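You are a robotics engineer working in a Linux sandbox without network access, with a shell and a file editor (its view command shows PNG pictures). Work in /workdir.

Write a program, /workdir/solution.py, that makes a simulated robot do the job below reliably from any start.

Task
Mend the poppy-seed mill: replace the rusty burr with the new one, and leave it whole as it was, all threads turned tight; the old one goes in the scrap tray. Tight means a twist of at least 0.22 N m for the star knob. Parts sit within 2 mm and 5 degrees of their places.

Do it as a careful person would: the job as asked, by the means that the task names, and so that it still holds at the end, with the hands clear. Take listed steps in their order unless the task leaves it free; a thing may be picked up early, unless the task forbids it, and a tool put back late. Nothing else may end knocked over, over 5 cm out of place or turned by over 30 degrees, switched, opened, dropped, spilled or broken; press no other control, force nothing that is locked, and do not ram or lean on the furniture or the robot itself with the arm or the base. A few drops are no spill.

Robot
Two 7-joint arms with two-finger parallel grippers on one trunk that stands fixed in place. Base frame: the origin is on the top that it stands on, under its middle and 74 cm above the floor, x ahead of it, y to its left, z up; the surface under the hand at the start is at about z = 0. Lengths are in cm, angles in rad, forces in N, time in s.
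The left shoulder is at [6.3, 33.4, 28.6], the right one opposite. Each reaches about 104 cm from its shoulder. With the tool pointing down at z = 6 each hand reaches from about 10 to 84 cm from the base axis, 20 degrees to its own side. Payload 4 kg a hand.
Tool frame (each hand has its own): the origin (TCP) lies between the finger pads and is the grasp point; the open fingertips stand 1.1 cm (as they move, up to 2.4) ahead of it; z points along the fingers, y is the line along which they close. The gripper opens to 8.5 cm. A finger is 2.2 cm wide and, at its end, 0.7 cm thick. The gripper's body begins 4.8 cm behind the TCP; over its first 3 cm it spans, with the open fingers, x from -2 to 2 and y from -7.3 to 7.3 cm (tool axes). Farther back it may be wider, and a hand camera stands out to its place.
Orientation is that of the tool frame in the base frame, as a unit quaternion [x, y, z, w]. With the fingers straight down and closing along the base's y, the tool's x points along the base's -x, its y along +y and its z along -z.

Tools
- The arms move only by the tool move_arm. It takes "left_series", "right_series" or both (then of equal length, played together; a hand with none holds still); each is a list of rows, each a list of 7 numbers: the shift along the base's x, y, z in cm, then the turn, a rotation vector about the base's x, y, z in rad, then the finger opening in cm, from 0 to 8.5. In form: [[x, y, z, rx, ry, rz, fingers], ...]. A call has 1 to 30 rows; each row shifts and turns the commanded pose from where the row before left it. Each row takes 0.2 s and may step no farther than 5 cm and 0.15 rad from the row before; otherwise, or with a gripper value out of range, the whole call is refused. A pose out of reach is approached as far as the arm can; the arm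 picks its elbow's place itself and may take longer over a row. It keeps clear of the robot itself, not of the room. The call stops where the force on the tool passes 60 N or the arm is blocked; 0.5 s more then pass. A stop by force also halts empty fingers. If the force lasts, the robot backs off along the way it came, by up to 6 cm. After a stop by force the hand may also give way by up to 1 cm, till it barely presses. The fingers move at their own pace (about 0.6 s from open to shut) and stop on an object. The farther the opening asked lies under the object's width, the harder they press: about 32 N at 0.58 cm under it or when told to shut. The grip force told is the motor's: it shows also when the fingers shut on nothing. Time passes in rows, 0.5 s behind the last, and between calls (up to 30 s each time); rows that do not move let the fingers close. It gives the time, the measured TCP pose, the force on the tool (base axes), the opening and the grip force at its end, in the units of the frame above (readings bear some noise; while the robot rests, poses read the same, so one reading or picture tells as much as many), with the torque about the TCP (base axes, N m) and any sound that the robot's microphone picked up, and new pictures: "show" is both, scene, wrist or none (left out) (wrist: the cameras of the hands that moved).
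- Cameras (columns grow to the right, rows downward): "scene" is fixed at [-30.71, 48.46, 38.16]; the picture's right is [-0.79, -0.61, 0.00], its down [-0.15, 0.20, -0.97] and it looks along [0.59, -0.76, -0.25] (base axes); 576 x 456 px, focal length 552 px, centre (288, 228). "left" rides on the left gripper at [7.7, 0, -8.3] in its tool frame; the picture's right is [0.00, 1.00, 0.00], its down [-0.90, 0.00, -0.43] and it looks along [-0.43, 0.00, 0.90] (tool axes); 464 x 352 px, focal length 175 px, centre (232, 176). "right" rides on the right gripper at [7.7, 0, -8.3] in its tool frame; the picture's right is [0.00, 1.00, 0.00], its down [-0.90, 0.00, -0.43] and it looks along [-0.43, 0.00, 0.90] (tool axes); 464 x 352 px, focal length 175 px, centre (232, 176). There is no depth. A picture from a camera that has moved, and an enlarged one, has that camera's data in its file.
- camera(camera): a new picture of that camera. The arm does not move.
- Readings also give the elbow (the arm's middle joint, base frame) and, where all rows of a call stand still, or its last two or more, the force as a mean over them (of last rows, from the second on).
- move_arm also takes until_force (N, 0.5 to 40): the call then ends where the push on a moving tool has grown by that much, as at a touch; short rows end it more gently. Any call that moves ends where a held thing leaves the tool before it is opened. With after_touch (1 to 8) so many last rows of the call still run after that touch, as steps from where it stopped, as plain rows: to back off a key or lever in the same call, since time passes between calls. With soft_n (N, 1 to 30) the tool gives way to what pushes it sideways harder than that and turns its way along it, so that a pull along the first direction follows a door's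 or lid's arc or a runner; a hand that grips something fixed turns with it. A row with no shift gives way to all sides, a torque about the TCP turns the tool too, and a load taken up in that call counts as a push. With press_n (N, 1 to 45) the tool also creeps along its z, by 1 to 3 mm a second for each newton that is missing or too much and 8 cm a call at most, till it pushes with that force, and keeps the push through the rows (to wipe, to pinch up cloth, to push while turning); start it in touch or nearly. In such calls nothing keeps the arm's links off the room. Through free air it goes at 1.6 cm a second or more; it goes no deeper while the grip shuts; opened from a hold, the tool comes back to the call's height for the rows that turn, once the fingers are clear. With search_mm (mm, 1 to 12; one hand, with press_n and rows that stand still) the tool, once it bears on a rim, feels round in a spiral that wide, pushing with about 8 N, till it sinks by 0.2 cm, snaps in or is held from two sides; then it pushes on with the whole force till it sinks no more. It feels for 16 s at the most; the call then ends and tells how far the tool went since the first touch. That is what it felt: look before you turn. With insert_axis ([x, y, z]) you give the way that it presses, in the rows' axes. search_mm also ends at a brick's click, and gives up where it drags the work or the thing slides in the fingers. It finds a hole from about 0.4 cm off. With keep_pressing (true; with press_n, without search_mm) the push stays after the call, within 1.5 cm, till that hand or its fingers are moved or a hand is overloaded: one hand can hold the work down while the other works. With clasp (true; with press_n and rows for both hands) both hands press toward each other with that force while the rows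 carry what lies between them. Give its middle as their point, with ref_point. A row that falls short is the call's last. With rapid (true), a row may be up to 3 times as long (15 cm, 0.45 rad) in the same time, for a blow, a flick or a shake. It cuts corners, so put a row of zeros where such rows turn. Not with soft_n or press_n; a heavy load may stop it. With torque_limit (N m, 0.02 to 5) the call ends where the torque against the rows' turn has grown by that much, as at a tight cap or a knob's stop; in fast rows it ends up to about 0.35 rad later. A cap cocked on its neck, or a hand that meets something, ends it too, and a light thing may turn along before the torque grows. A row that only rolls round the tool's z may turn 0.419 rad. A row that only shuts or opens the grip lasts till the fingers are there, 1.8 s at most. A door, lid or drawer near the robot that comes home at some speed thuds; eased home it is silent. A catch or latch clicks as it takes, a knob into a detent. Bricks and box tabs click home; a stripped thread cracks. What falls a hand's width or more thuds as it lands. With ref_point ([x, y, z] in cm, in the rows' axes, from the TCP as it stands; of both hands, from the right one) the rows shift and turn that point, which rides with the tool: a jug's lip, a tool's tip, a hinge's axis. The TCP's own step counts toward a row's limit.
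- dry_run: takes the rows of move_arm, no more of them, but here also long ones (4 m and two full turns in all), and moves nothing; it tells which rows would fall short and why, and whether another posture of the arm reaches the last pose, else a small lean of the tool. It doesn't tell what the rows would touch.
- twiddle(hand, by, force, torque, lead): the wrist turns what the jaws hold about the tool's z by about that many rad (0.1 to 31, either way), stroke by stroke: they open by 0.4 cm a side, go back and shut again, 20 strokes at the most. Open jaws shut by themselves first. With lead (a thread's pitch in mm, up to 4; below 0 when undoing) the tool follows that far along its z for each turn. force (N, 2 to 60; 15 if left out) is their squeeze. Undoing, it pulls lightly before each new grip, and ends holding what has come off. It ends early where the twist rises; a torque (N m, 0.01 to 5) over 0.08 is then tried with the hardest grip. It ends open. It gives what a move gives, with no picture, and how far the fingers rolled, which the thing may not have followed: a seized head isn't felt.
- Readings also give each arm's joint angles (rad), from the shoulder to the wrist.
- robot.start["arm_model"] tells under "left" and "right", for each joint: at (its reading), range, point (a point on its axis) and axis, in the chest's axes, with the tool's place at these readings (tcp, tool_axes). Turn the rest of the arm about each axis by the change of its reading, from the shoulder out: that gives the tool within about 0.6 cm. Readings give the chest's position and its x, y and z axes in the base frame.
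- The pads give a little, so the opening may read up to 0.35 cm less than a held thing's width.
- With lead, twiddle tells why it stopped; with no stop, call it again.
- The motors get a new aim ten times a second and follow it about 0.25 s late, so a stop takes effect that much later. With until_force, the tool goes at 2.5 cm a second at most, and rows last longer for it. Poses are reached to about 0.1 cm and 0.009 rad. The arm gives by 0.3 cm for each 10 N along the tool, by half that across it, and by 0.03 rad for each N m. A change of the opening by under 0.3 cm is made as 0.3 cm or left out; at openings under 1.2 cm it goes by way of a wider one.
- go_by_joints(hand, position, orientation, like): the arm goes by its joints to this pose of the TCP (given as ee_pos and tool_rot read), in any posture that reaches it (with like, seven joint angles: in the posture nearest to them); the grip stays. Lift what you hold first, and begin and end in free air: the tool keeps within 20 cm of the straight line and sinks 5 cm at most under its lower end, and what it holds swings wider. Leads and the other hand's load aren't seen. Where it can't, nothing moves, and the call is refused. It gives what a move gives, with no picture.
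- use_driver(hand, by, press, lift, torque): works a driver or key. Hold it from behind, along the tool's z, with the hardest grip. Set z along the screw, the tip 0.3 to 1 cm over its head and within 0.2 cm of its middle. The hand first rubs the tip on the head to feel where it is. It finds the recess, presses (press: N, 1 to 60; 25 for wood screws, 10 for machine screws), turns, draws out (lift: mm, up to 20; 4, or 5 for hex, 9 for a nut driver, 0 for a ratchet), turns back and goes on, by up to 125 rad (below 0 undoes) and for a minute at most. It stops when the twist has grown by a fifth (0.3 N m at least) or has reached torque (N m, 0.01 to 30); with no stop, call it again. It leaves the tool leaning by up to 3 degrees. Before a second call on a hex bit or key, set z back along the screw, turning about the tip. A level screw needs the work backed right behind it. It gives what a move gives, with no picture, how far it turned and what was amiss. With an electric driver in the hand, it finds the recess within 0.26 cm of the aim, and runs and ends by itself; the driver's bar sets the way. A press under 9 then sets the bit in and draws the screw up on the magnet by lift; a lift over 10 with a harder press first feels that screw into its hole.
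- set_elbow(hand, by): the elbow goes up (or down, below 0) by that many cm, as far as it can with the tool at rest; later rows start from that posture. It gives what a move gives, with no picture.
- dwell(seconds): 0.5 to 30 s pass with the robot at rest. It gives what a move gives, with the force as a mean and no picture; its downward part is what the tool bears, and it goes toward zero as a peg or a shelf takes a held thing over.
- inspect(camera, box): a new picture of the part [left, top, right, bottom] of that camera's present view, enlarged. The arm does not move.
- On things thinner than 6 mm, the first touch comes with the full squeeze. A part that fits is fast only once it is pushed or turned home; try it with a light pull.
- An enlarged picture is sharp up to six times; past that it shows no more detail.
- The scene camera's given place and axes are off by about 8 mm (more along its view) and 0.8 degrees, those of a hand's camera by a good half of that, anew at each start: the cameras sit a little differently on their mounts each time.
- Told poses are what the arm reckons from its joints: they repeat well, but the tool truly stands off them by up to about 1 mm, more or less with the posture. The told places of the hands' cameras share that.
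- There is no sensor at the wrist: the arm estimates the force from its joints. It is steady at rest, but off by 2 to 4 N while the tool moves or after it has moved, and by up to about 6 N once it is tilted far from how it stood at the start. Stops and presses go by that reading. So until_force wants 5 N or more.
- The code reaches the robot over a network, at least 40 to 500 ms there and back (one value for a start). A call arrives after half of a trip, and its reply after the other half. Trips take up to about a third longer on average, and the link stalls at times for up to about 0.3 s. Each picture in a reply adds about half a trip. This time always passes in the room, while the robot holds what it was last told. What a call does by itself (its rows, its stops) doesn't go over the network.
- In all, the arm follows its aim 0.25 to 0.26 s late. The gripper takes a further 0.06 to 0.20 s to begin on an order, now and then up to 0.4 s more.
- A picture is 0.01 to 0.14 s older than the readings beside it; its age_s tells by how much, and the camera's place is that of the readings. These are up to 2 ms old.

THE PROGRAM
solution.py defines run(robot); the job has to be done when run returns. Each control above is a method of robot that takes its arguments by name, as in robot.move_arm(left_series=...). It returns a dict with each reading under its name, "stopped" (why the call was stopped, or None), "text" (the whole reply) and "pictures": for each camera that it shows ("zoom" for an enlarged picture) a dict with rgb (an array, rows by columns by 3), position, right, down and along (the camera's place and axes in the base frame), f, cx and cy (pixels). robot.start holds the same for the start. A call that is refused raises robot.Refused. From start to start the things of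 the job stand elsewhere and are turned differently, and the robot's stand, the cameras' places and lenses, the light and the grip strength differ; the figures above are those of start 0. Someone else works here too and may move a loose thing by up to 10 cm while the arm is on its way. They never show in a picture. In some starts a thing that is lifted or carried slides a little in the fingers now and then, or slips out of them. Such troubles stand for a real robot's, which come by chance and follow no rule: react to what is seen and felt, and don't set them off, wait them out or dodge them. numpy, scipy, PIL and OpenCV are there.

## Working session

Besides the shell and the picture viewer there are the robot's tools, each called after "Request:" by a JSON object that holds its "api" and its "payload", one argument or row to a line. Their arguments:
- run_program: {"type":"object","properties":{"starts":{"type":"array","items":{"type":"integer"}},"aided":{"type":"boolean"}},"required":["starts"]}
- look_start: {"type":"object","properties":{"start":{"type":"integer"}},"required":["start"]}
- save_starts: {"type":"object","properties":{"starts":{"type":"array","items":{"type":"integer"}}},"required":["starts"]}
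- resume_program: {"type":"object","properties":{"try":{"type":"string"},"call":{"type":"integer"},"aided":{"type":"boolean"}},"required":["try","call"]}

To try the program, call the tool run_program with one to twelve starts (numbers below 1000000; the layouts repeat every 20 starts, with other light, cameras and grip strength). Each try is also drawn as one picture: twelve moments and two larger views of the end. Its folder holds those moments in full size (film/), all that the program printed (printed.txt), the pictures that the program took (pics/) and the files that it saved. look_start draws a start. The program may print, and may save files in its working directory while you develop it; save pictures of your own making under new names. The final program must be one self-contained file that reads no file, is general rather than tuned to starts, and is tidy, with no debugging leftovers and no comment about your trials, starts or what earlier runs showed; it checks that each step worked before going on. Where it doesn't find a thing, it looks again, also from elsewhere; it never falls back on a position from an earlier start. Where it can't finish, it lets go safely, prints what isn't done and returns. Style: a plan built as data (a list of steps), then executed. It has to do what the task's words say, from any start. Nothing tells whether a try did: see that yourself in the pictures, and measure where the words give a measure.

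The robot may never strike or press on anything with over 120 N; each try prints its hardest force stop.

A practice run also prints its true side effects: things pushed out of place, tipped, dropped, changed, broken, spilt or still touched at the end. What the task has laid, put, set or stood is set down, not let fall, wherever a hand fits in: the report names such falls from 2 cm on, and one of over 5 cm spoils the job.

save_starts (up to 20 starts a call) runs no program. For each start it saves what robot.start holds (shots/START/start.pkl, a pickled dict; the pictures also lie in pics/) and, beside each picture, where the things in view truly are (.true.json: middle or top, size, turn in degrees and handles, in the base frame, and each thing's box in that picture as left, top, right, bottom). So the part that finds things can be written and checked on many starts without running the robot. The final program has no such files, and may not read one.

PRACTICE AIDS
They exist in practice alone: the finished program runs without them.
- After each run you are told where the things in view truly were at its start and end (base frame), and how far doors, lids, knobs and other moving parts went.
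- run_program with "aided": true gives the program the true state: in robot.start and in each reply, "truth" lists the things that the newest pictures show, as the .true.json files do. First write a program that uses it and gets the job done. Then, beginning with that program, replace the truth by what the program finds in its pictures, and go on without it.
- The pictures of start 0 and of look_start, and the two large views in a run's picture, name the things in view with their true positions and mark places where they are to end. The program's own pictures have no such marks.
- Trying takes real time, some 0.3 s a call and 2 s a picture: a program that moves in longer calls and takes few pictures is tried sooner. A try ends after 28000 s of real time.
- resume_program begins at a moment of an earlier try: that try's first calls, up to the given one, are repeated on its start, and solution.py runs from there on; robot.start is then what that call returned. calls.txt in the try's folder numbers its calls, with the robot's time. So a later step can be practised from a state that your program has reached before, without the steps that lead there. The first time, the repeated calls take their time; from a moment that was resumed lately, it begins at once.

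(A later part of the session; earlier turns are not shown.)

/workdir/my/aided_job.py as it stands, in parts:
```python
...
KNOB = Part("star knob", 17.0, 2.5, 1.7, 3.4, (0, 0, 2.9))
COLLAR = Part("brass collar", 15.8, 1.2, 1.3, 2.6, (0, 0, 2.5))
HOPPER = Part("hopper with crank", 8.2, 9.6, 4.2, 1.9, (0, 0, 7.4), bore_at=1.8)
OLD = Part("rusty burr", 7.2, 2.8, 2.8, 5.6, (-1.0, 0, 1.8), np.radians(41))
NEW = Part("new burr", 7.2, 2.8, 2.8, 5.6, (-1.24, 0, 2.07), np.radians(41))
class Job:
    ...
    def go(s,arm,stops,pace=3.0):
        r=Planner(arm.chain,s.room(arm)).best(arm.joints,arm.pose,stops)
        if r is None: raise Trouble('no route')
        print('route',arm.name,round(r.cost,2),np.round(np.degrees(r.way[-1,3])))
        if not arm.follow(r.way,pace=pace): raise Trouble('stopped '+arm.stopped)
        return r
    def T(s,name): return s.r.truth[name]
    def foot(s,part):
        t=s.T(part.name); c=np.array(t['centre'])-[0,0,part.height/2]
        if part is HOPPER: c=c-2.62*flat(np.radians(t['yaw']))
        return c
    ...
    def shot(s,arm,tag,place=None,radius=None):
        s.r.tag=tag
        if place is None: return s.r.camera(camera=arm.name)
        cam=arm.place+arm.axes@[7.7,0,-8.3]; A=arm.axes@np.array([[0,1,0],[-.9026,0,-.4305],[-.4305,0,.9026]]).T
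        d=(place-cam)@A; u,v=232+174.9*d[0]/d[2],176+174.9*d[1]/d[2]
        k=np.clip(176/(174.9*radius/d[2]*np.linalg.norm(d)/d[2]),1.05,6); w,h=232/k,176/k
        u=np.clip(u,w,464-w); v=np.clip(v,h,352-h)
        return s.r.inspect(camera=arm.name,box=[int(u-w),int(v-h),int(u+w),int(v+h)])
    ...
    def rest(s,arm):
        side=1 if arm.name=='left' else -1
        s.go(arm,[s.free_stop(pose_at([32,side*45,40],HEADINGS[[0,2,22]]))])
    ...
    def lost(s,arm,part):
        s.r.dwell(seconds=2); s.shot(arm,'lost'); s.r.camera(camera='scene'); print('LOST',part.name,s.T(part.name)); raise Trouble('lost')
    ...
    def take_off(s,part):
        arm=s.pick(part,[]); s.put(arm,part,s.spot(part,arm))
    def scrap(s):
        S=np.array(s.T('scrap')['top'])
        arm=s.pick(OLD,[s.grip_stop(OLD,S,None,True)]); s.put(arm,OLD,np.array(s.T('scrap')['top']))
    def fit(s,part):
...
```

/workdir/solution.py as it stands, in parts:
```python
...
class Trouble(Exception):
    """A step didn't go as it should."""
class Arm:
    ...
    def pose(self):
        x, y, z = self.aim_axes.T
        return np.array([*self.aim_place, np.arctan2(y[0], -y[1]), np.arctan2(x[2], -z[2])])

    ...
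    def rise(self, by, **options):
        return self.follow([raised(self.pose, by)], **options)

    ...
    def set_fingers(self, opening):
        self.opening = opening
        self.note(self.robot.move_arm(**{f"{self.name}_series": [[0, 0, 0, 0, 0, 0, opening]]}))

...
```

```bash
cd /workdir; cat my/aided_job.py my/dev.py
```

```text
HEADINGS = np.radians(np.arange(0, 360, 15))
TIP = 17.8
@dataclass(frozen=True)
class Part:
    name: str; seat: float; height: float; radius: float; width: float; point: tuple; lean: float = 0.0; bore_at: float = 0.0
KNOB = Part("star knob", 17.0, 2.5, 1.7, 3.4, (0, 0, 2.9))
COLLAR = Part("brass collar", 15.8, 1.2, 1.3, 2.6, (0, 0, 2.5))
HOPPER = Part("hopper with crank", 8.2, 9.6, 4.2, 1.9, (0, 0, 7.4), bore_at=1.8)
OLD = Part("rusty burr", 7.2, 2.8, 2.8, 5.6, (-1.0, 0, 1.8), np.radians(41))
NEW = Part("new burr", 7.2, 2.8, 2.8, 5.6, (-1.24, 0, 2.07), np.radians(41))
class Job:
    def __init__(s, robot):
        s.r=robot; s.arms={h:Arm(robot,h) for h in('left','right')}; s.heights=np.full(ROOM_SHAPE[:2],27.); s.parked={}; s.active=None; s.cal=set()
    def other(s,arm): return s.arms['left' if arm.name=='right' else 'right']
    def room(s,arm,with_other=True):
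        b=[rod_balls(a,e,r,int(np.linalg.norm(np.subtract(a,e))/1.5)+2) for a,e,r in MAST_RODS]
        for a in s.arms.values(): b.append(rod_balls([*a.chain.points[0,:2],0],[*a.chain.points[0,:2],29],5.5,15))
        o=s.other(arm)
        if with_other: b.append(o.chain.balls(o.joints[None],FINGER_BALLS)[0])
        return Room(s.heights,np.concatenate(b))
    def go(s,arm,stops,pace=3.0):
        r=Planner(arm.chain,s.room(arm)).best(arm.joints,arm.pose,stops)
        if r is None: raise Trouble('no route')
        print('route',arm.name,round(r.cost,2),np.round(np.degrees(r.way[-1,3])))
        if not arm.follow(r.way,pace=pace): raise Trouble('stopped '+arm.stopped)
        return r
    def T(s,name): return s.r.truth[name]
    def foot(s,part):
        t=s.T(part.name); c=np.array(t['centre'])-[0,0,part.height/2]
        if part is HOPPER: c=c-2.62*flat(np.radians(t['yaw']))
        return c
    def mill(s): return np.array(s.T('poppy-seed mill base')['centre'])*[1,1,0]
    def shot(s,arm,tag,place=None,radius=None):
        s.r.tag=tag
        if place is None: return s.r.camera(camera=arm.name)
        cam=arm.place+arm.axes@[7.7,0,-8.3]; A=arm.axes@np.array([[0,1,0],[-.9026,0,-.4305],[-.4305,0,.9026]]).T
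        d=(place-cam)@A; u,v=232+174.9*d[0]/d[2],176+174.9*d[1]/d[2]
        k=np.clip(176/(174.9*radius/d[2]*np.linalg.norm(d)/d[2]),1.05,6); w,h=232/k,176/k
        u=np.clip(u,w,464-w); v=np.clip(v,h,352-h)
        return s.r.inspect(camera=arm.name,box=[int(u-w),int(v-h),int(u+w),int(v+h)])
    def posts(s,skip=()):
        M=s.mill(); p=[]
        if 'mill' not in skip:
            p+=[(*M[:2],10,2),(*M[:2],6,6.5),(*M[:2],0.5,18)]
            if np.linalg.norm(s.foot(HOPPER)[:2]-M[:2])<2 and s.foot(HOPPER)[2]<9 and HOPPER not in skip:
                p+=[(*M[:2],4.3,13.5),(*M[:2],1.7,19.5),(*(M+8.5*flat(np.radians(s.T(HOPPER.name)['yaw'])))[:2],1.5,18)]
        for q in(KNOB,COLLAR,HOPPER,OLD,NEW):
            f=s.foot(q)
            if q not in skip and f[2]<2:
                p.append((*f[:2],q.radius,q.height))
                if q is HOPPER: p.append((*(f+8.5*flat(np.radians(s.T(q.name)['yaw'])))[:2],2,9.6))
        if 'tray' not in skip: p.append((*s.T('scrap')['top'][:2],7,2.2))
        return p
    def free_stop(s,poses,skip=(),load=()): return Stop(np.array(poses)[:,None],s.posts(skip),[],load)
    def rest(s,arm):
        side=1 if arm.name=='left' else -1
        s.go(arm,[s.free_stop(pose_at([32,side*45,40],HEADINGS[[0,2,22]]))])
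    def survey(s):
        for arm in sorted(s.arms.values(),key=lambda a:abs(a.place[1])):
            side=1 if arm.name=='left' else -1
            s.go(arm,[s.free_stop([np.array([24,side*21,38,-side*np.pi/2,np.radians(15)])])])
        for arm in s.arms.values():
            s.shot(arm,'survey')
            for b in([40,20,272,196],[192,20,424,196],[116,110,348,286]): s.r.inspect(camera=arm.name,box=b)
        s.heights=np.zeros(ROOM_SHAPE[:2])
        if 'leaflet' in s.r.truth:
            L=s.T('leaflet'); d=floor_cells()-L['centre'][:2]; a=np.radians(L['yaw'])
            s.heights[(abs(d@[np.cos(a),np.sin(a)])<21.5)&(abs(d@[-np.sin(a),np.cos(a)])<10)]=27
        for n,t in s.r.truth.items():
            if 'cap' in n or 'bung' in n: s.heights[np.linalg.norm(floor_cells()-t['centre'][:2],axis=-1)<2.5]=3
    def use(s,stops,prefer=None):
        best=None
        for arm in s.arms.values():
            r=Planner(arm.chain,s.room(arm,False)).best(arm.joints,arm.pose,stops)
            if r is not None:
                c=r.cost+(0 if arm is s.active else 0.8)
                if best is None or c<best[0]: best=(c,arm)
        if best is None: raise Trouble('no hand')
        arm=best[1]
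        if arm is not s.active: s.rest(s.other(arm)); s.active=arm
        return arm
    def calibrate(s,arm):
        if arm.name in s.cal: return
        s.cal.add(arm.name); M=s.mill(); out=np.arctan2(*(M-arm.chain.points[0])[1::-1])
        for turn,lean,z in((-2.0,0,27),(0,0,25),(2.0,0,27),(0.7,0.72,25)):
            s.go(arm,[s.free_stop(pose_at(M+[0,0,z],out+turn+np.array([0,-.3,.3,-.6,.6]),lean,(0 if lean==0 else 1,0,0)))])
            s.shot(arm,'cal',M+[0,0,7],11)
            if turn==0: s.shot(arm,'calwide')
    def grip_stop(s,part,foot,headings=None,load=False):
        on=foot[2]>5
        if headings is None: headings=HEADINGS
        g=pose_at(foot,headings,part.lean,part.point)
        lift=max(TIP+1.5-foot[2],6 if part is KNOB else 0,24-g[0,2]) if on else (6 if part is not HOPPER else 7)
        skip=(part,) if load else ()
        ld=((*part.point,part.radius*0.3),) if load else ()
        return Stop(np.stack([raised(g,lift),g],1),s.posts(skip),s.posts((part,'mill') if on else (part,)),ld)
    def heads(s,part,yaw): return yaw+np.array([0,np.pi]) if part is HOPPER else None
    def spot(s,part,arm):
        cells=floor_cells().astype(float); M=s.mill()
        d=s.room(arm).distance[:,:,0].astype(float)
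        for x,y,r,t in s.posts((part,)): d=np.minimum(d,np.linalg.norm(cells-(x,y),axis=-1)-r)
        d=np.minimum(d,np.linalg.norm(cells-s.foot(NEW)[:2],axis=-1)-7)
        need=11 if part is HOPPER else 6
        sh=np.linalg.norm(cells-arm.chain.points[0,:2],axis=-1)
        c=np.linalg.norm(cells-M[:2],axis=-1)+5*np.maximum(need-d,0)+1e3*((sh<30)|(sh>62)|(cells[...,0]>48)|(cells[...,0]<8))
        return np.r_[cells.reshape(-1,2)[c.argmin()],0]
    def pick(s,part,then):
        f=s.foot(part); yaw=np.radians(s.T(part.name)['yaw'])
        st=s.grip_stop(part,f,s.heads(part,yaw))
        arm=s.use([st,*then]); s.calibrate(arm); arm.opening=min(8.5,part.width+2.1)
        r=s.go(arm,[st,*then]); hover=arm.pose
        s.shot(arm,'hover wide '+part.name); s.shot(arm,'hover '+part.name,f+[0,0,min(part.height/2,2)],max(part.radius+2,9 if f[2]>5 or part is HOPPER else 0))
        f2=s.foot(part)
        if np.linalg.norm(f2-f)>0.3: print('MOVED',part.name,f,f2); return s.pick(part,then)
        g=pose_at(f2,hover[3],part.lean,part.point)
        arm.move_to(raised(g,1.0),pace=1.5); arm.settle_at(raised(g,0.0))
        s.shot(arm,'open '+part.name,f+[0,0,part.height/2],part.radius+(1.5 if part is not HOPPER else 6))
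        if np.linalg.norm(s.foot(part)-f2)>0.3:
            print('MOVED late',part.name,f2,s.foot(part)); arm.move_to(hover); return s.pick(part,then)
        if part is KNOB and f[2]>5:
            for _ in range(6):
                arm.twiddle(by=-31,lead=-1.25,force=20)
                if arm.stopped: break
            arm.rise(0.5,pace=0.3)
        else: arm.set_fingers(0)
        s.hand(arm,part,'gripped')
        if not arm.rise(hover[2]-arm.pose[2],pace=0.6): s.lost(arm,part)
        s.hand(arm,part,'lifted')
        return arm
    def lost(s,arm,part):
        s.r.dwell(seconds=2); s.shot(arm,'lost'); s.r.camera(camera='scene'); print('LOST',part.name,s.T(part.name)); raise Trouble('lost')
    def hand(s,arm,part,tag):
        s.shot(arm,tag+' '+part.name,arm.place+arm.axes@part.point+[0,0,part.height/2],part.radius+(1.2 if part is not HOPPER else 6))
        p=(s.foot(part)-arm.place)@arm.axes
        print('INHAND',tag,part.name,np.round(p-part.point,2),'tilt',s.T(part.name)['tilt'],'w',arm.width)
        if np.linalg.norm(p-part.point)>2: s.lost(arm,part)
        return p*[1,0,1]
    def carry(s,arm,part,stops):
        try: s.go(arm,stops)
        except Trouble as e: print(e); s.lost(arm,part)
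    def put(s,arm,part,spot,headings=None):
        s.carry(arm,part,[s.grip_stop(part,spot,headings,True)])
        p=s.hand(arm,part,'over table'); s.shot(arm,'spot wide '+part.name)
        g=pose_at(spot,arm.pose[3],part.lean,p)
        if not arm.move_to(raised(g,0.8),pace=1.0): s.lost(arm,part)
        arm.rise(-1.6,pace=0.15,until_force=6); print('put at',round(arm.place[2]-g[2],2))
        arm.set_fingers(part.width+(1.2 if part.lean else 2)); arm.rise(7,pace=1.5); s.shot(arm,'put '+part.name,spot+[0,0,1],9)
    def take_off(s,part):
        arm=s.pick(part,[]); s.put(arm,part,s.spot(part,arm))
    def scrap(s):
        S=np.array(s.T('scrap')['top'])
        arm=s.pick(OLD,[s.grip_stop(OLD,S,None,True)]); s.put(arm,OLD,np.array(s.T('scrap')['top']))
    def fit(s,part):
        M=s.mill(); heads=s.heads(part,s.crank)
        def stop():
            st=s.grip_stop(part,s.mill()+[0,0,part.seat],heads,True)
            if part is NEW:
                g=pose_at(s.mill()+[0,0,part.seat],HEADINGS[:,None]+np.radians([[-35,35,0]]),part.lean,part.point)
                st.poses=np.concatenate([st.poses,g],1)
            return st
        arm=s.pick(part,[stop()])
        if part is HOPPER: heads=np.array([s.crank+wrap(arm.pose[3]-np.radians(s.T(part.name)['yaw']))])
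        s.carry(arm,part,[stop()])
        h=arm.pose[3]
        if part is NEW:
            arm.move_to(arm.pose+[*(-5*flat(h)),0,0]); s.shot(arm,'mill aside '+part.name,M+[0,0,6],9); arm.move_to(arm.pose+[*(5*flat(h)),0,0])
        s.shot(arm,'mill '+part.name,M+[0,0,10],10)
        p=s.hand(arm,part,'over mill'); M=s.mill()
        at=lambda z,hh=h: pose_at(M+[0,0,z],hh,part.lean,p)
        arm.settle_at(at(TIP+0.4-part.bore_at))
        s.hand(arm,part,'at tip')
        bottom=lambda: (arm.place+arm.axes@p)[2]
        if part is KNOB:
            arm.move_to(at(TIP-0.6),pace=0.1,until_force=5); print('knob at',bottom())
            for k in range(3):
                arm.follow([arm.pose-[0,0,0.02,1.0,0]],press_n=6); s.hand(arm,part,'screw'); print('knob at',bottom(),s.T(part.name)['centre'])
            arm.rise(0.3,pace=0.1); s.hand(arm,part,'pulled'); arm.rise(-0.3,pace=0.1)
            for _ in range(6):
                rep=arm.twiddle(by=31,lead=1.25,force=20,torque=0.3); print(rep['text'][-200:]); s.shot(arm,'tight',M+[0,0,18],5); print(s.T(part.name),s.T('poppy-seed mill base')['yaw'],s.T(HOPPER.name)['yaw'])
                if arm.stopped: break
            arm.set_fingers(5.5); arm.rise(6); return
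        if not arm.move_to(at(TIP-1.5-part.bore_at),pace=0.15,until_force=6):
            print('RIM at',bottom())
            arm.play(np.array([arm.pose]*3),press_n=8,search_mm=3,insert_axis=[0,0,-1]); print('after search',bottom())
        if bottom()>part.seat+1.5: arm.rise(part.seat+1.2-bottom(),pace=0.4,until_force=10)
        arm.rise(part.seat-0.4-bottom(),pace=0.1,until_force=6); print('DOWN at',bottom()); s.hand(arm,part,'down')
        if part is NEW and bottom()>part.seat+0.2:
            for a in list(range(-35,36,5)):
                here=arm.place+arm.axes@p
                if a==-35: 
                    arm.rise(0.3,pace=0.2); arm.follow([pose_at(here+[0,0,0.3],arm.pose[3]+np.radians(-35*t),part.lean,p) for t in np.linspace(0,1,8)[1:]])
                    arm.rise(-0.7,pace=0.1,until_force=5)
                else: arm.follow([pose_at([*M[:2],here[2]],arm.pose[3]+np.radians(5),part.lean,p)],turn_pace=0.03,press_n=6,insert_axis=[0,0,-1])
                s.shot(arm,'hex',M+[0,0,8],5); print('HEX',a,round(bottom(),2),s.T(part.name)['centre'],s.T(part.name)['yaw']-s.T('poppy-seed mill base')['yaw'],s.T(part.name)['tilt'])
                if bottom()<part.seat+0.2: break
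        arm.set_fingers(part.width+2); arm.rise(max(24-arm.pose[2],5),pace=1.5); s.shot(arm,'fitted '+part.name,M+[0,0,10],9)
        print('FITTED',s.T(part.name),s.T('poppy-seed mill base'))
def run(robot):
    j=Job(robot); j.survey(); j.crank=np.radians(j.T(HOPPER.name)['yaw'])
    try:
        for p in(KNOB,COLLAR,HOPPER): j.take_off(p)
        j.scrap()
        for p in(NEW,HOPPER,COLLAR,KNOB): j.fit(p)
    except Trouble as e: print('TROUBLE',e)

# ================= dev wrapper
import pickle as _pk, time as _tm
class Logged:
    def __init__(s,r):
        s._r=r; s.start=r.start; s.Refused=r.Refused; s.truth={}; s.meta=[]; s.tag=''; s.n=0; s._t(r.start)
    def _t(s,rep):
        for t in rep.get('truth',[]) or []: s.truth[t['name']]=t
    def __getattr__(s,k):
        f=getattr(s._r,k)
        def g(**kw):
            rep=f(**kw); s._t(rep); s.n+=1
            for name,p in rep.get('pictures',{}).items():
                s.meta.append(dict(tag=s.tag,n=s.n,cam=kw.get('camera'),truth={t['name']:t for t in rep.get('truth',[]) or []},c={a:b for a,b in p.items() if a!='rgb'}))
            if k not in('camera','inspect','dry_run'):
                h=kw.get('hand') or ('left' if 'left_series' in kw else 'right')
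                o={a:(np.round(b,2).tolist() if a!='hand' and not isinstance(b,str) else b) for a,b in kw.items() if 'series' not in a and a!='hand'}
                ex={a:b for a,b in rep.items() if not(a.startswith(('left','right','chest','stopped')) or a in('clock','text','truth','pictures'))}
                print(f"  #{s.n} {rep['clock']} {k[:4]} {h[0]} {o or ''} -> {rep[h+'_ee_pos']} F{rep[h+'_ft_force']} Tz{rep[h+'_ft_torque'][2]} w{rep[h+'_gripper_width']}/{rep[h+'_finger_force']:.0f} q{np.round(rep[h+'_joint angles'],1).tolist()} {(rep['stopped'] or '')[:110]} {ex or ''}")
            return rep
        return g
_run=run
def run(robot):
    r=Logged(robot)
    try: _run(r)
    finally: _pk.dump(r.meta,open('meta.pkl','wb'))
```

```bash
cd /workdir; python3 - <<'E'
import pickle,glob,os
for r in ['runs/011_start0','runs/011_start3']:
    m=pickle.load(open(r+'/meta.pkl','rb'))
    fs=sorted(f for f in glob.glob(r+'/pics/*.png') if not os.path.basename(f).startswith('000_'))
    print(r,len(m),len(fs))
    print('; '.join(f"{i}:{os.path.basename(f)[:-4]}:{x['tag']}" for i,(f,x) in enumerate(zip(fs,m))))
E
ls runs/011_start3; cat my/mont.py
```

```text
runs/011_start0 44 44
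0:005_left:survey; 1:006_zoom:survey; 2:007_zoom:survey; 3:008_zoom:survey; 4:009_right:survey; 5:010_zoom:survey; 6:011_zoom:survey; 7:012_zoom:survey; 8:016_zoom:cal; 9:019_zoom:cal; 10:020_left:calwide; 11:022_zoom:cal; 12:025_zoom:cal; 13:027_left:hover wide star knob; 14:028_zoom:hover star knob; 15:032_zoom:open star knob; 16:040_zoom:gripped star knob; 17:042_zoom:lifted star knob; 18:046_zoom:over table star knob; 19:047_left:spot wide star knob; 20:052_zoom:put star knob; 21:054_left:hover wide brass collar; 22:055_zoom:hover brass collar; 23:062_zoom:open brass collar; 24:064_zoom:gripped brass collar; 25:066_zoom:lifted brass collar; 26:068_zoom:over table brass collar; 27:069_left:spot wide brass collar; 28:075_zoom:put brass collar; 29:077_left:hover wide hopper with crank; 30:078_zoom:hover hopper with crank; 31:082_zoom:open hopper with crank; 32:084_zoom:gripped hopper with crank; 33:087_zoom:lifted hopper with crank; 34:089_zoom:over table hopper with crank; 35:090_left:spot wide hopper with crank; 36:095_zoom:put hopper with crank; 37:098_left:hover wide rusty burr; 38:099_zoom:hover rusty burr; 39:103_zoom:open rusty burr; 40:105_zoom:gripped rusty burr; 41:107_zoom:lifted rusty burr; 42:111_left:lost; 43:112_scene:lost
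runs/011_start3 70 70
0:004_left:survey; 1:005_zoom:survey; 2:006_zoom:survey; 3:007_zoom:survey; 4:008_right:survey; 5:009_zoom:survey; 6:010_zoom:survey; 7:011_zoom:survey; 8:015_zoom:cal; 9:017_zoom:cal; 10:018_right:calwide; 11:021_zoom:cal; 12:023_zoom:cal; 13:026_right:hover wide star knob; 14:027_zoom:hover star knob; 15:032_zoom:open star knob; 16:040_zoom:gripped star knob; 17:042_zoom:lifted star knob; 18:046_zoom:over table star knob; 19:047_right:spot wide star knob; 20:052_zoom:put star knob; 21:054_right:hover wide brass collar; 22:055_zoom:hover brass collar; 23:061_zoom:open brass collar; 24:063_zoom:gripped brass collar; 25:065_zoom:lifted brass collar; 26:067_zoom:over table brass collar; 27:068_right:spot wide brass collar; 28:074_zoom:put brass collar; 29:076_right:hover wide hopper with crank; 30:077_zoom:hover hopper with crank; 31:083_zoom:open hopper with crank; 32:085_zoom:gripped hopper with crank; 33:088_zoom:lifted hopper with crank; 34:090_zoom:over table hopper with crank; 35:091_right:spot wide hopper with crank; 36:096_zoom:put hopper with crank; 37:100_right:hover wide rusty burr; 38:101_zoom:hover rusty burr; 39:107_zoom:open rusty burr; 40:109_zoom:gripped rusty burr; 41:111_zoom:lifted rusty burr; 42:114_zoom:over table rusty burr; 43:115_right:spot wide rusty burr; 44:120_zoom:put rusty burr; 45:124_zoom:cal; 46:126_zoom:cal; 47:127_left:calwide; 48:129_zoom:cal; 49:131_zoom:cal; 50:133_left:hover wide new burr; 51:134_zoom:hover new burr; 52:138_zoom:open new burr; 53:141_zoom:gripped new burr; 54:143_zoom:lifted new burr; 55:146_zoom:mill aside new burr; 56:148_zoom:mill new burr; 57:149_zoom:over mill new burr; 58:153_zoom:at tip new burr; 59:158_zoom:down new burr; 60:162_zoom:hex; 61:164_zoom:hex; 62:166_zoom:hex; 63:168_zoom:hex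; 64:170_zoom:hex; 65:172_zoom:hex; 66:174_zoom:hex; 67:176_zoom:hex; 68:178_zoom:hex; 69:182_zoom:fitted new burr
calls.txt
film
film.png
meta.pkl
pics
printed.txt
solution.py
import sys
from PIL import Image
def mont(files,out,cols=3,scale=1):
    ims=[Image.open(f).convert('RGB') for f in files]
    w=max(i.width for i in ims);h=max(i.height for i in ims)
    w=int(w*scale);h=int(h*scale)
    rows=(len(ims)+cols-1)//cols
    W=Image.new('RGB',(w*cols,h*rows))
    for k,i in enumerate(ims):
        if scale!=1: i=i.resize((int(i.width*scale),int(i.height*scale)),Image.LANCZOS)
        W.paste(i,(w*(k%cols),h*(k//cols)))
    W.save(out)
if __name__=='__main__':
    mont(sys.argv[4:],sys.argv[1],int(sys.argv[2]),float(sys.argv[3]))
```

View /workdir/start0/pics/000_scene.png

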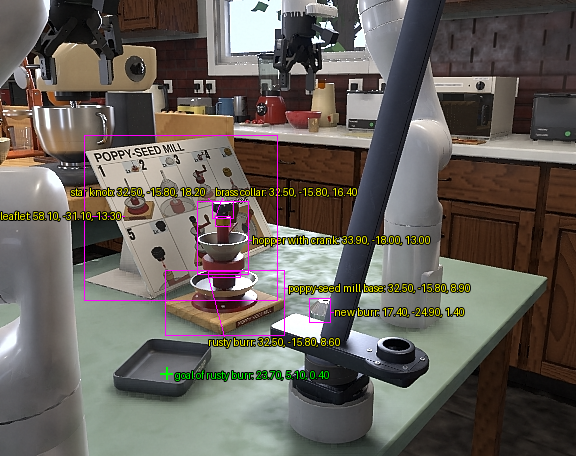

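```bash
cd /workdir; grep -n "twid" runs/011_start3/printed.txt | cut -c1-330; grep -n "twid" runs/011_start0/printed.txt | cut -c1-330; cd runs/011_start3/pics; python3 /workdir/my/mont.py /tmp/a.png 4 1 004_left.png 008_right.png 015_zoom.png 017_zoom.png 018_right.png 021_zoom.png 023_zoom.png 027_zoom.png 032_zoom.png 040_zoom.png 046_zoom.png 052_zoom.png; python3 -c "
from PIL import Image; print(Image.open('015_zoom.png').size)"
```

```text
21:  #29 110.1 twid r {'by': -31, 'lead': -1.25, 'force': 20} -> [36.92, 3.33, 20.35] F[0.2, 0.6, 0.8] Tz0.07 w4.88/0 q[0.2, 0.9, -1.3, 1.5, 0.8, 1.4, 3.0]  {'fingers rolled': -15.01, 'strokes': 6}
22:  #30 179.9 twid r {'by': -31, 'lead': -1.25, 'force': 20} -> [36.92, 3.38, 20.76] F[-0.2, -1.9, 1.5] Tz0.17 w4.88/0 q[0.2, 0.8, -1.2, 1.5, 0.8, 1.4, 3.0]  {'fingers rolled': -12.566, 'strokes': 5}
23:  #31 249.3 twid r {'by': -31, 'lead': -1.25, 'force': 20} -> [36.95, 3.35, 21.52] F[0.5, -0.4, 0.5] Tz0.0 w3.33/37 q[0.2, 0.8, -1.3, 1.5, 0.8, 1.4, 3.0] it has come off its thread and is still held {'fingers rolled': -12.566, 'strokes': 5}
20:  #28 115.9 twid l {'by': -31, 'lead': -1.25, 'force': 20} -> [32.5, -15.74, 20.33] F[0.4, 0.3, -1.9] Tz0.06 w5.04/0 q[1.4, 0.7, 0.7, 1.3, -0.4, 1.3, -3.0]  {'fingers rolled': -15.359, 'strokes': 6}
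21:  #29 186.1 twid l {'by': -31, 'lead': -1.25, 'force': 20} -> [32.53, -15.79, 20.63] F[1.0, 1.5, -0.5] Tz0.06 w5.04/0 q[1.4, 0.7, 0.6, 1.3, -0.4, 1.3, -3.1]  {'fingers rolled': -12.566, 'strokes': 5}
22:  #30 255.4 twid l {'by': -31, 'lead': -1.25, 'force': 20} -> [32.49, -15.75, 21.33] F[0.4, 1.3, -1.0] Tz0.09 w3.4/32 q[1.4, 0.7, 0.7, 1.3, -0.4, 1.3, -3.0] it has come off its thread and is still held {'fingers rolled': -12.566, 'strokes': 5}
(464, 352)
```

View /tmp/a.png

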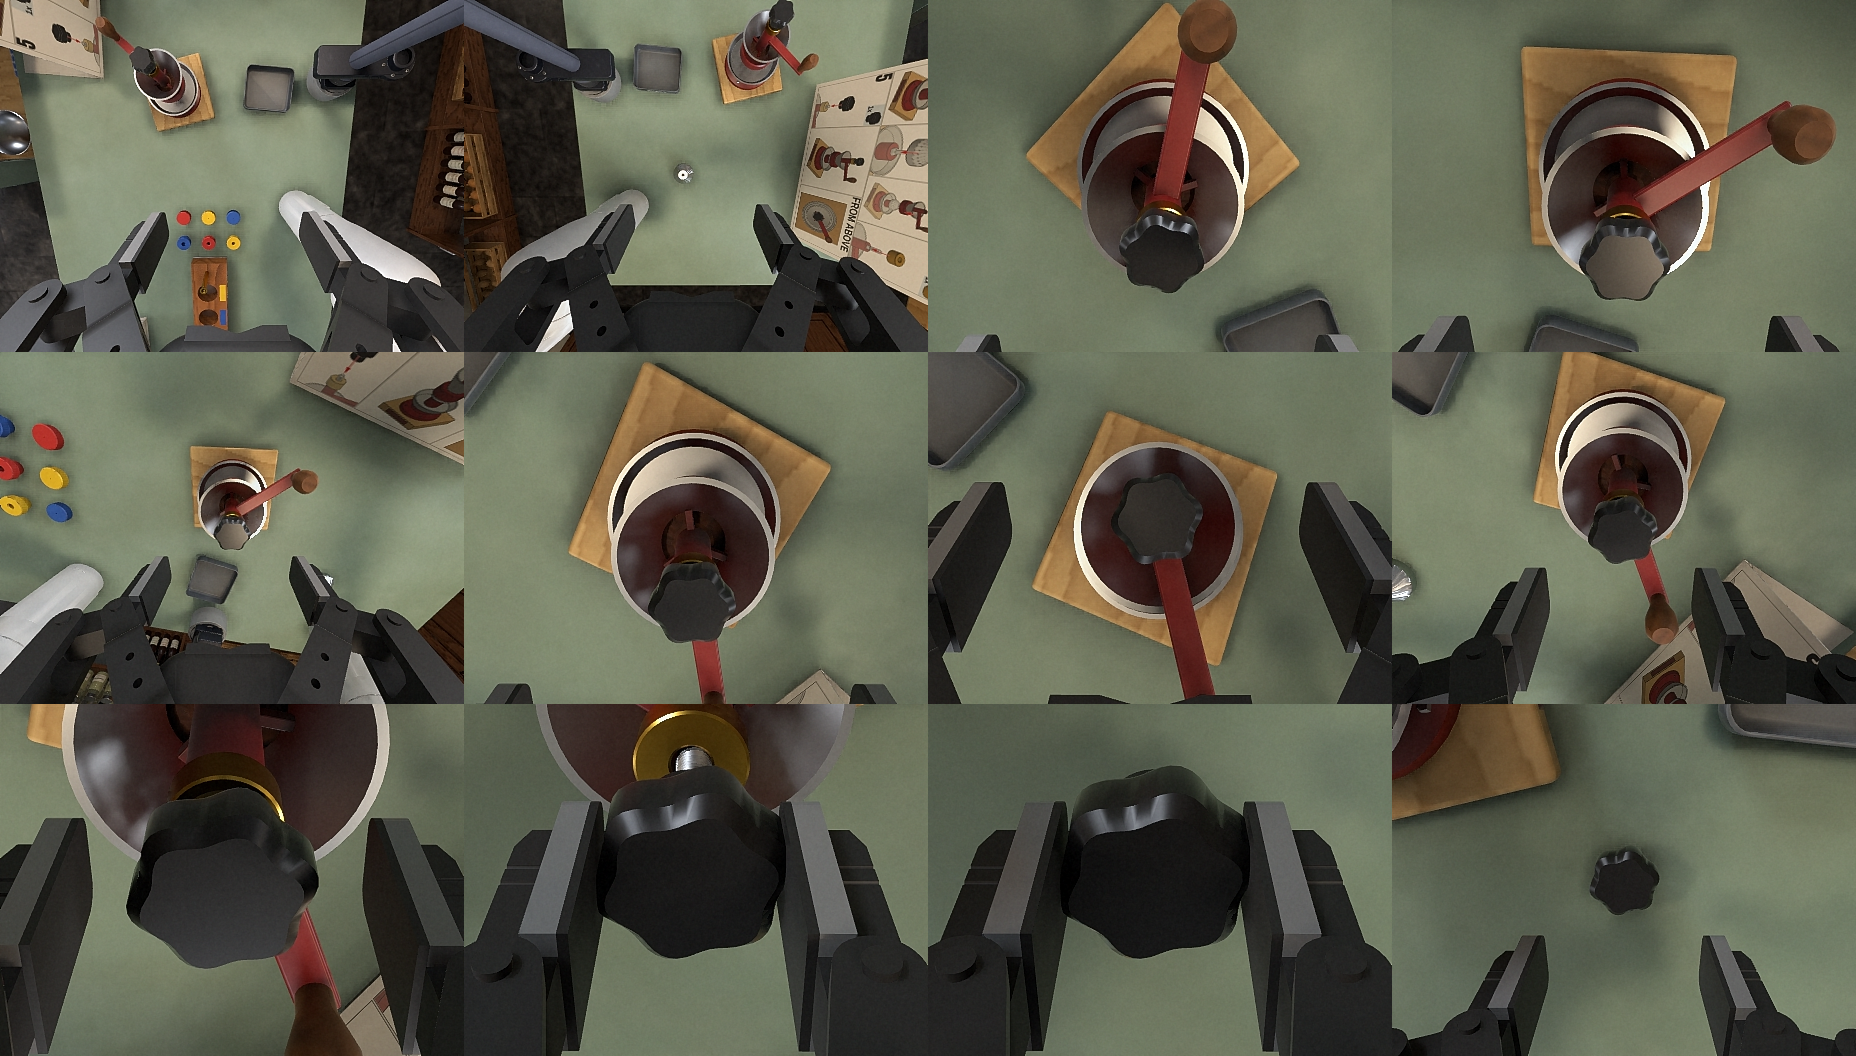

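```bash
cd /workdir; for r in runs/011_* runs/012_*; do echo $r; stat -c '%y %n' $r/solution.py $r/printed.txt $r/meta.pkl $r/calls.txt $(ls $r/pics/*.png | sed -n '1p;4p;$p') | cut -c12-19,36-; tail -1 $r/calls.txt | cut -c1-100; done; stat -c '%y %n' solution.py
```

```text
runs/011_start0
06:29:54 runs/011_start0/solution.py
06:38:15 runs/011_start0/printed.txt
06:38:15 runs/011_start0/meta.pkl
00:00:00 runs/011_start0/calls.txt
00:00:00 runs/011_start0/pics/000_left.png
00:00:00 runs/011_start0/pics/005_left.png
00:00:00 runs/011_start0/pics/112_scene.png
98 358.0 s camera
runs/011_start3
06:29:55 runs/011_start3/solution.py
06:41:48 runs/011_start3/printed.txt
06:41:48 runs/011_start3/meta.pkl
00:00:00 runs/011_start3/calls.txt
00:00:00 runs/011_start3/pics/000_left.png
00:00:00 runs/011_start3/pics/004_left.png
00:00:00 runs/011_start3/pics/182_zoom.png
165 448.3 s inspect
runs/012_start0
06:44:13 runs/012_start0/solution.py
06:45:09 runs/012_start0/printed.txt
06:45:09 runs/012_start0/meta.pkl
00:00:00 runs/012_start0/calls.txt
00:00:00 runs/012_start0/pics/000_left.png
00:00:00 runs/012_start0/pics/005_left.png
00:00:00 runs/012_start0/pics/017_left.png
23 36.8 s dwell
runs/012_start20
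06:44:13 runs/012_start20/solution.py
06:46:21 runs/012_start20/printed.txt
06:46:21 runs/012_start20/meta.pkl
00:00:00 runs/012_start20/calls.txt
00:00:00 runs/012_start20/pics/000_left.png
00:00:00 runs/012_start20/pics/004_left.png
00:00:00 runs/012_start20/pics/043_left.png
58 66.2 s move_arm
runs/012_start21
06:44:11 runs/012_start21/solution.py
06:46:32 runs/012_start21/printed.txt
06:46:32 runs/012_start21/meta.pkl
00:00:00 runs/012_start21/calls.txt
00:00:00 runs/012_start21/pics/000_left.png
00:00:00 runs/012_start21/pics/004_left.png
00:00:00 runs/012_start21/pics/046_left.png
56 75.2 s dwell
runs/012_start22
06:44:12 runs/012_start22/solution.py
06:46:16 runs/012_start22/printed.txt
06:46:16 runs/012_start22/meta.pkl
00:00:00 runs/012_start22/calls.txt
00:00:00 runs/012_start22/pics/000_left.png
00:00:00 runs/012_start22/pics/004_left.png
00:00:00 runs/012_start22/pics/046_left.png
51 61.5 s dwell
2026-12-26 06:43:01.646352134 +0000 solution.py
```

```bash
cd /workdir/runs/011_start3/pics; python3 /workdir/my/mont.py /tmp/a.png 4 1 055_zoom.png 061_zoom.png 063_zoom.png 067_zoom.png 074_zoom.png 077_zoom.png 083_zoom.png 088_zoom.png 096_zoom.png 101_zoom.png 107_zoom.png 111_zoom.png 114_zoom.png 120_zoom.png 124_zoom.png 131_zoom.png;  python3 /workdir/my/mont.py /tmp/b.png 4 1 133_left.png 134_zoom.png 138_zoom.png 141_zoom.png 143_zoom.png 146_zoom.png 148_zoom.png 149_zoom.png 153_zoom.png 158_zoom.png 178_zoom.png 182_zoom.png
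```

```text
(no output)
```

View /tmp/a.png

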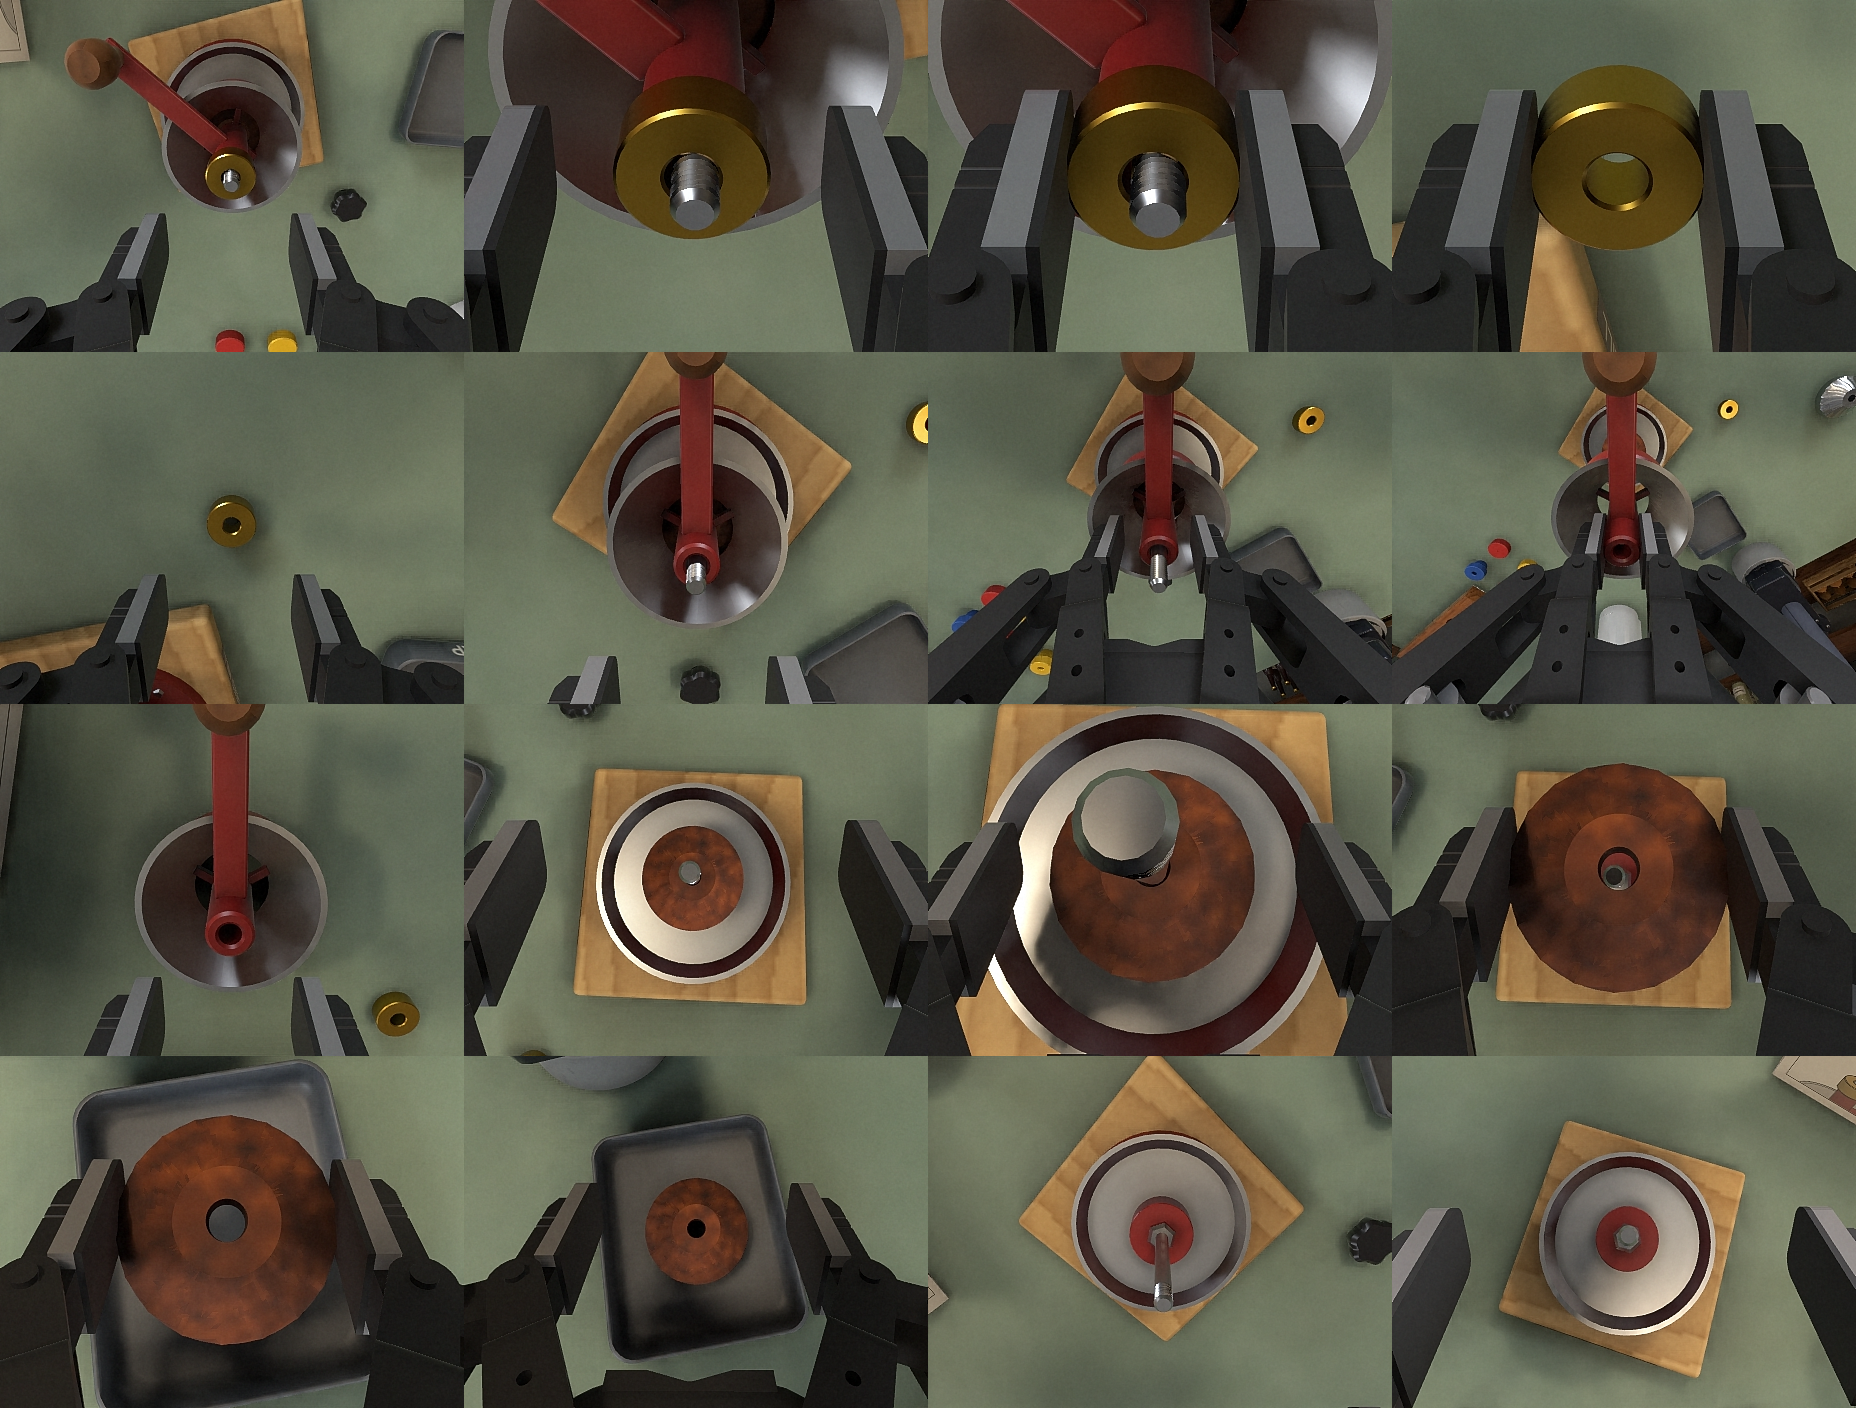

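View /tmp/b.png

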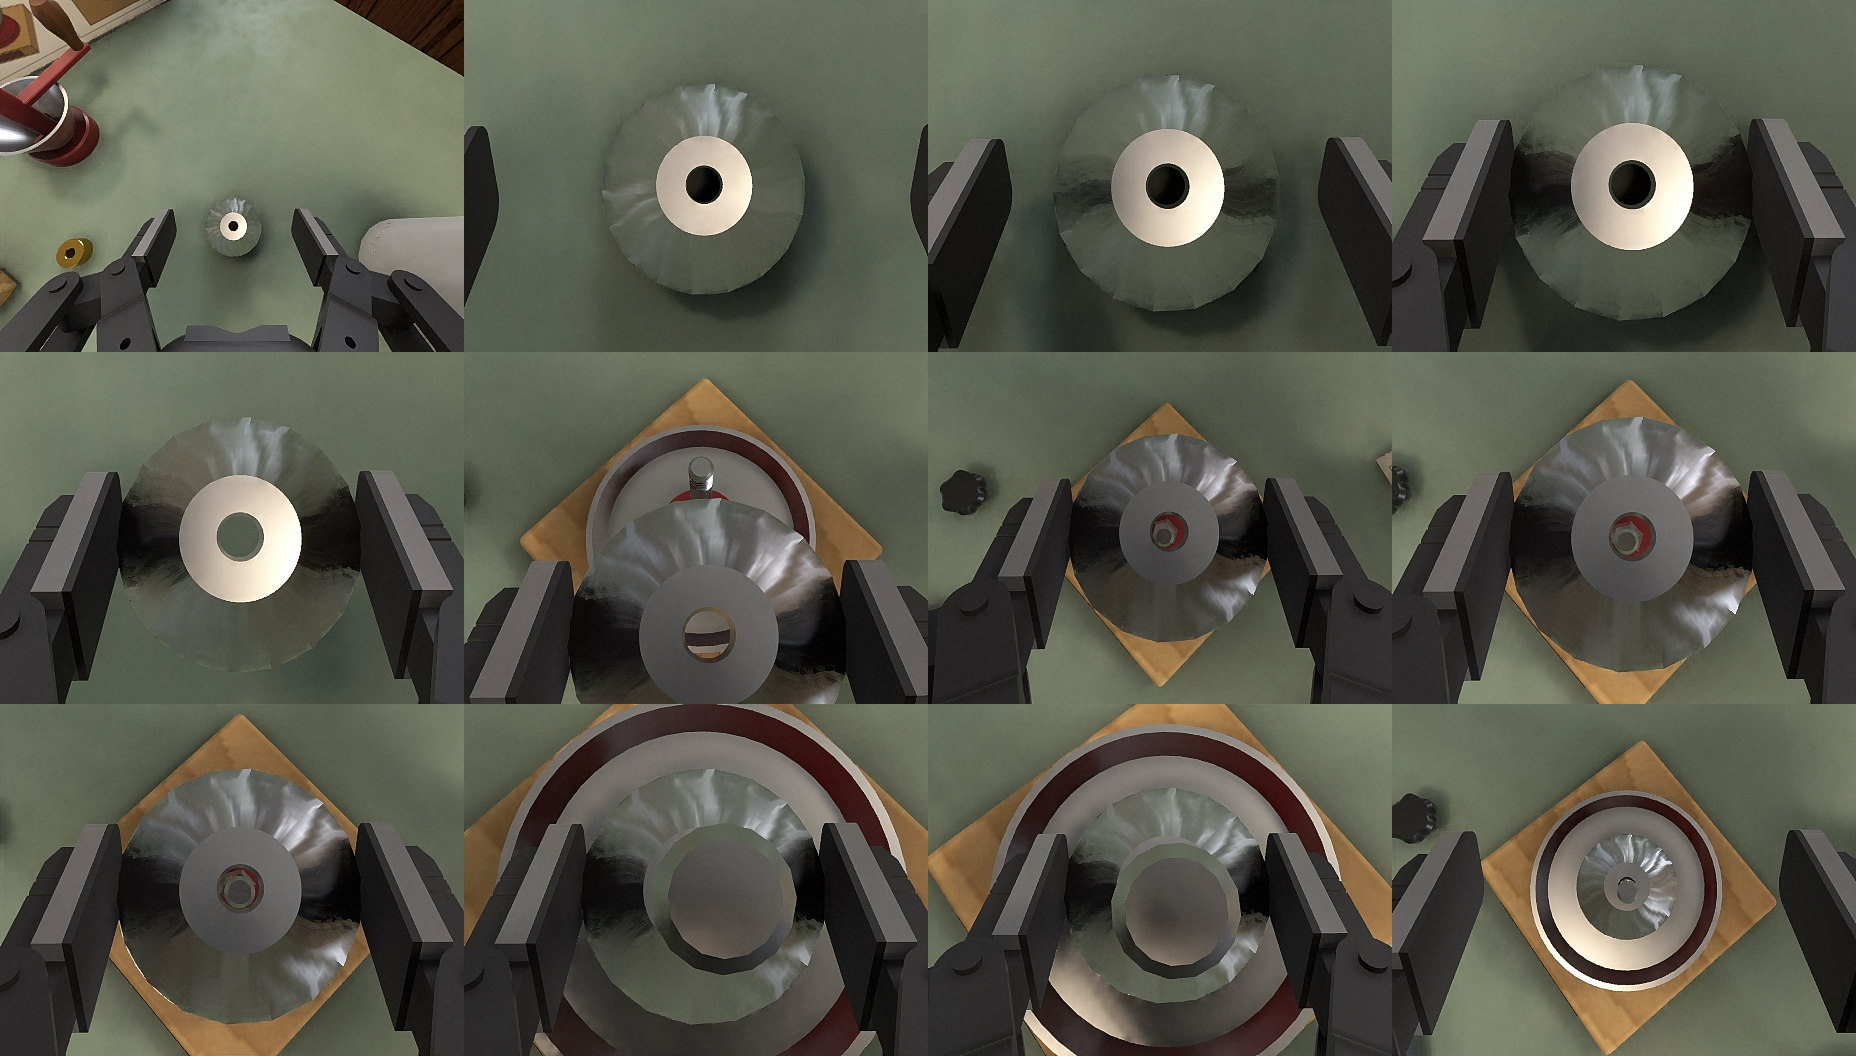

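```bash
cd /workdir; python3 - <<'E'
s=open('my/aided_job.py').read()
s=s.replace("ld=((*part.point,part.radius*0.3),) if load else ()","ld=((part.point[0],0,part.point[2]-1.5,1.0),) if load else ()")
s=s.replace("""    def lost(s,arm,part):
        s.r.dwell(seconds=2); s.shot(arm,'lost'); s.r.camera(camera='scene'); print('LOST',part.name,s.T(part.name)); raise Trouble('lost')""",
"""    def lost(s,arm,part):
        s.r.dwell(seconds=2); arm.set_fingers(8.5); arm.rise(max(0,26-arm.pose[2])); s.shot(arm,'lost'); s.r.camera(camera='scene'); t=s.T(part.name); print('LOST',part.name,t); s.events.append(('LOST',part.name,t['centre'],t['tilt'])); raise Lost('lost')""")
s=s.replace("class Job:","class Lost(Trouble): pass\nclass Job:")
s=s.replace("s.cal=set()\n","s.cal=set(); s.events=[]\n",1)
s=s.replace("""        if np.linalg.norm(p-part.point)>2: s.lost(arm,part)""","""        if np.linalg.norm(p-part.point)>0.25: s.events.append((tag,part.name[:6],np.round(p-part.point,1).tolist()))
        if np.linalg.norm(p-part.point)>2: s.lost(arm,part)""")
s=s.replace("print('MOVED',part.name,f,f2);","print('MOVED',part.name,f,f2); s.events.append(('MOVED',part.name));")
s=s.replace("print('MOVED late',part.name,f2,s.foot(part));","print('MOVED late',part.name,f2,s.foot(part)); s.events.append(('MOVED late',part.name));")
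s=s.replace("(-1.0, 0, 1.8)","(-1.0, 0, 1.8)")
s=s.replace("""        try: s.go(arm,stops)
        except Trouble as e: print(e); s.lost(arm,part)""","""        try: s.go(arm,stops)
        except Trouble as e:
            print(e)
            if 'route' in str(e): raise
            s.lost(arm,part)""")
s=s.replace("""        for p in(KNOB,COLLAR,HOPPER): j.take_off(p)
        j.scrap()
        for p in(NEW,HOPPER,COLLAR,KNOB): j.fit(p)
    except Trouble as e: print('TROUBLE',e)""","""        for f,p in [(j.take_off,p) for p in(KNOB,COLLAR,HOPPER)]+[(lambda p:j.scrap(),OLD)]+[(j.fit,p) for p in(NEW,HOPPER,COLLAR,KNOB)]:
            for k in range(4):
                try: f(p); break
                except Lost:
                    if j.T(p.name)['tilt']>10 or k==3: raise
        j.rest(j.active)
    except Trouble as e: j.events.append(('TROUBLE',p.name,str(e)))
    print('\\n'*60); print(j.events)""")
s=s.replace("""            arm.set_fingers(5.5); arm.rise(6); return""","""            s.events.append(('TIGHT',arm.stopped)); arm.set_fingers(5.5); arm.rise(6); s.shot(arm,'done',M+[0,0,10],10); return""")
open('my/aided_job.py','w').write(s)
d=open('my/dev.py').read()
print(d.count('print('))
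E
cat my/src/{00,10,20,30}*.py my/aided_job.py my/dev.py > solution.py; python3 -c "import solution"
```

```text
1
```

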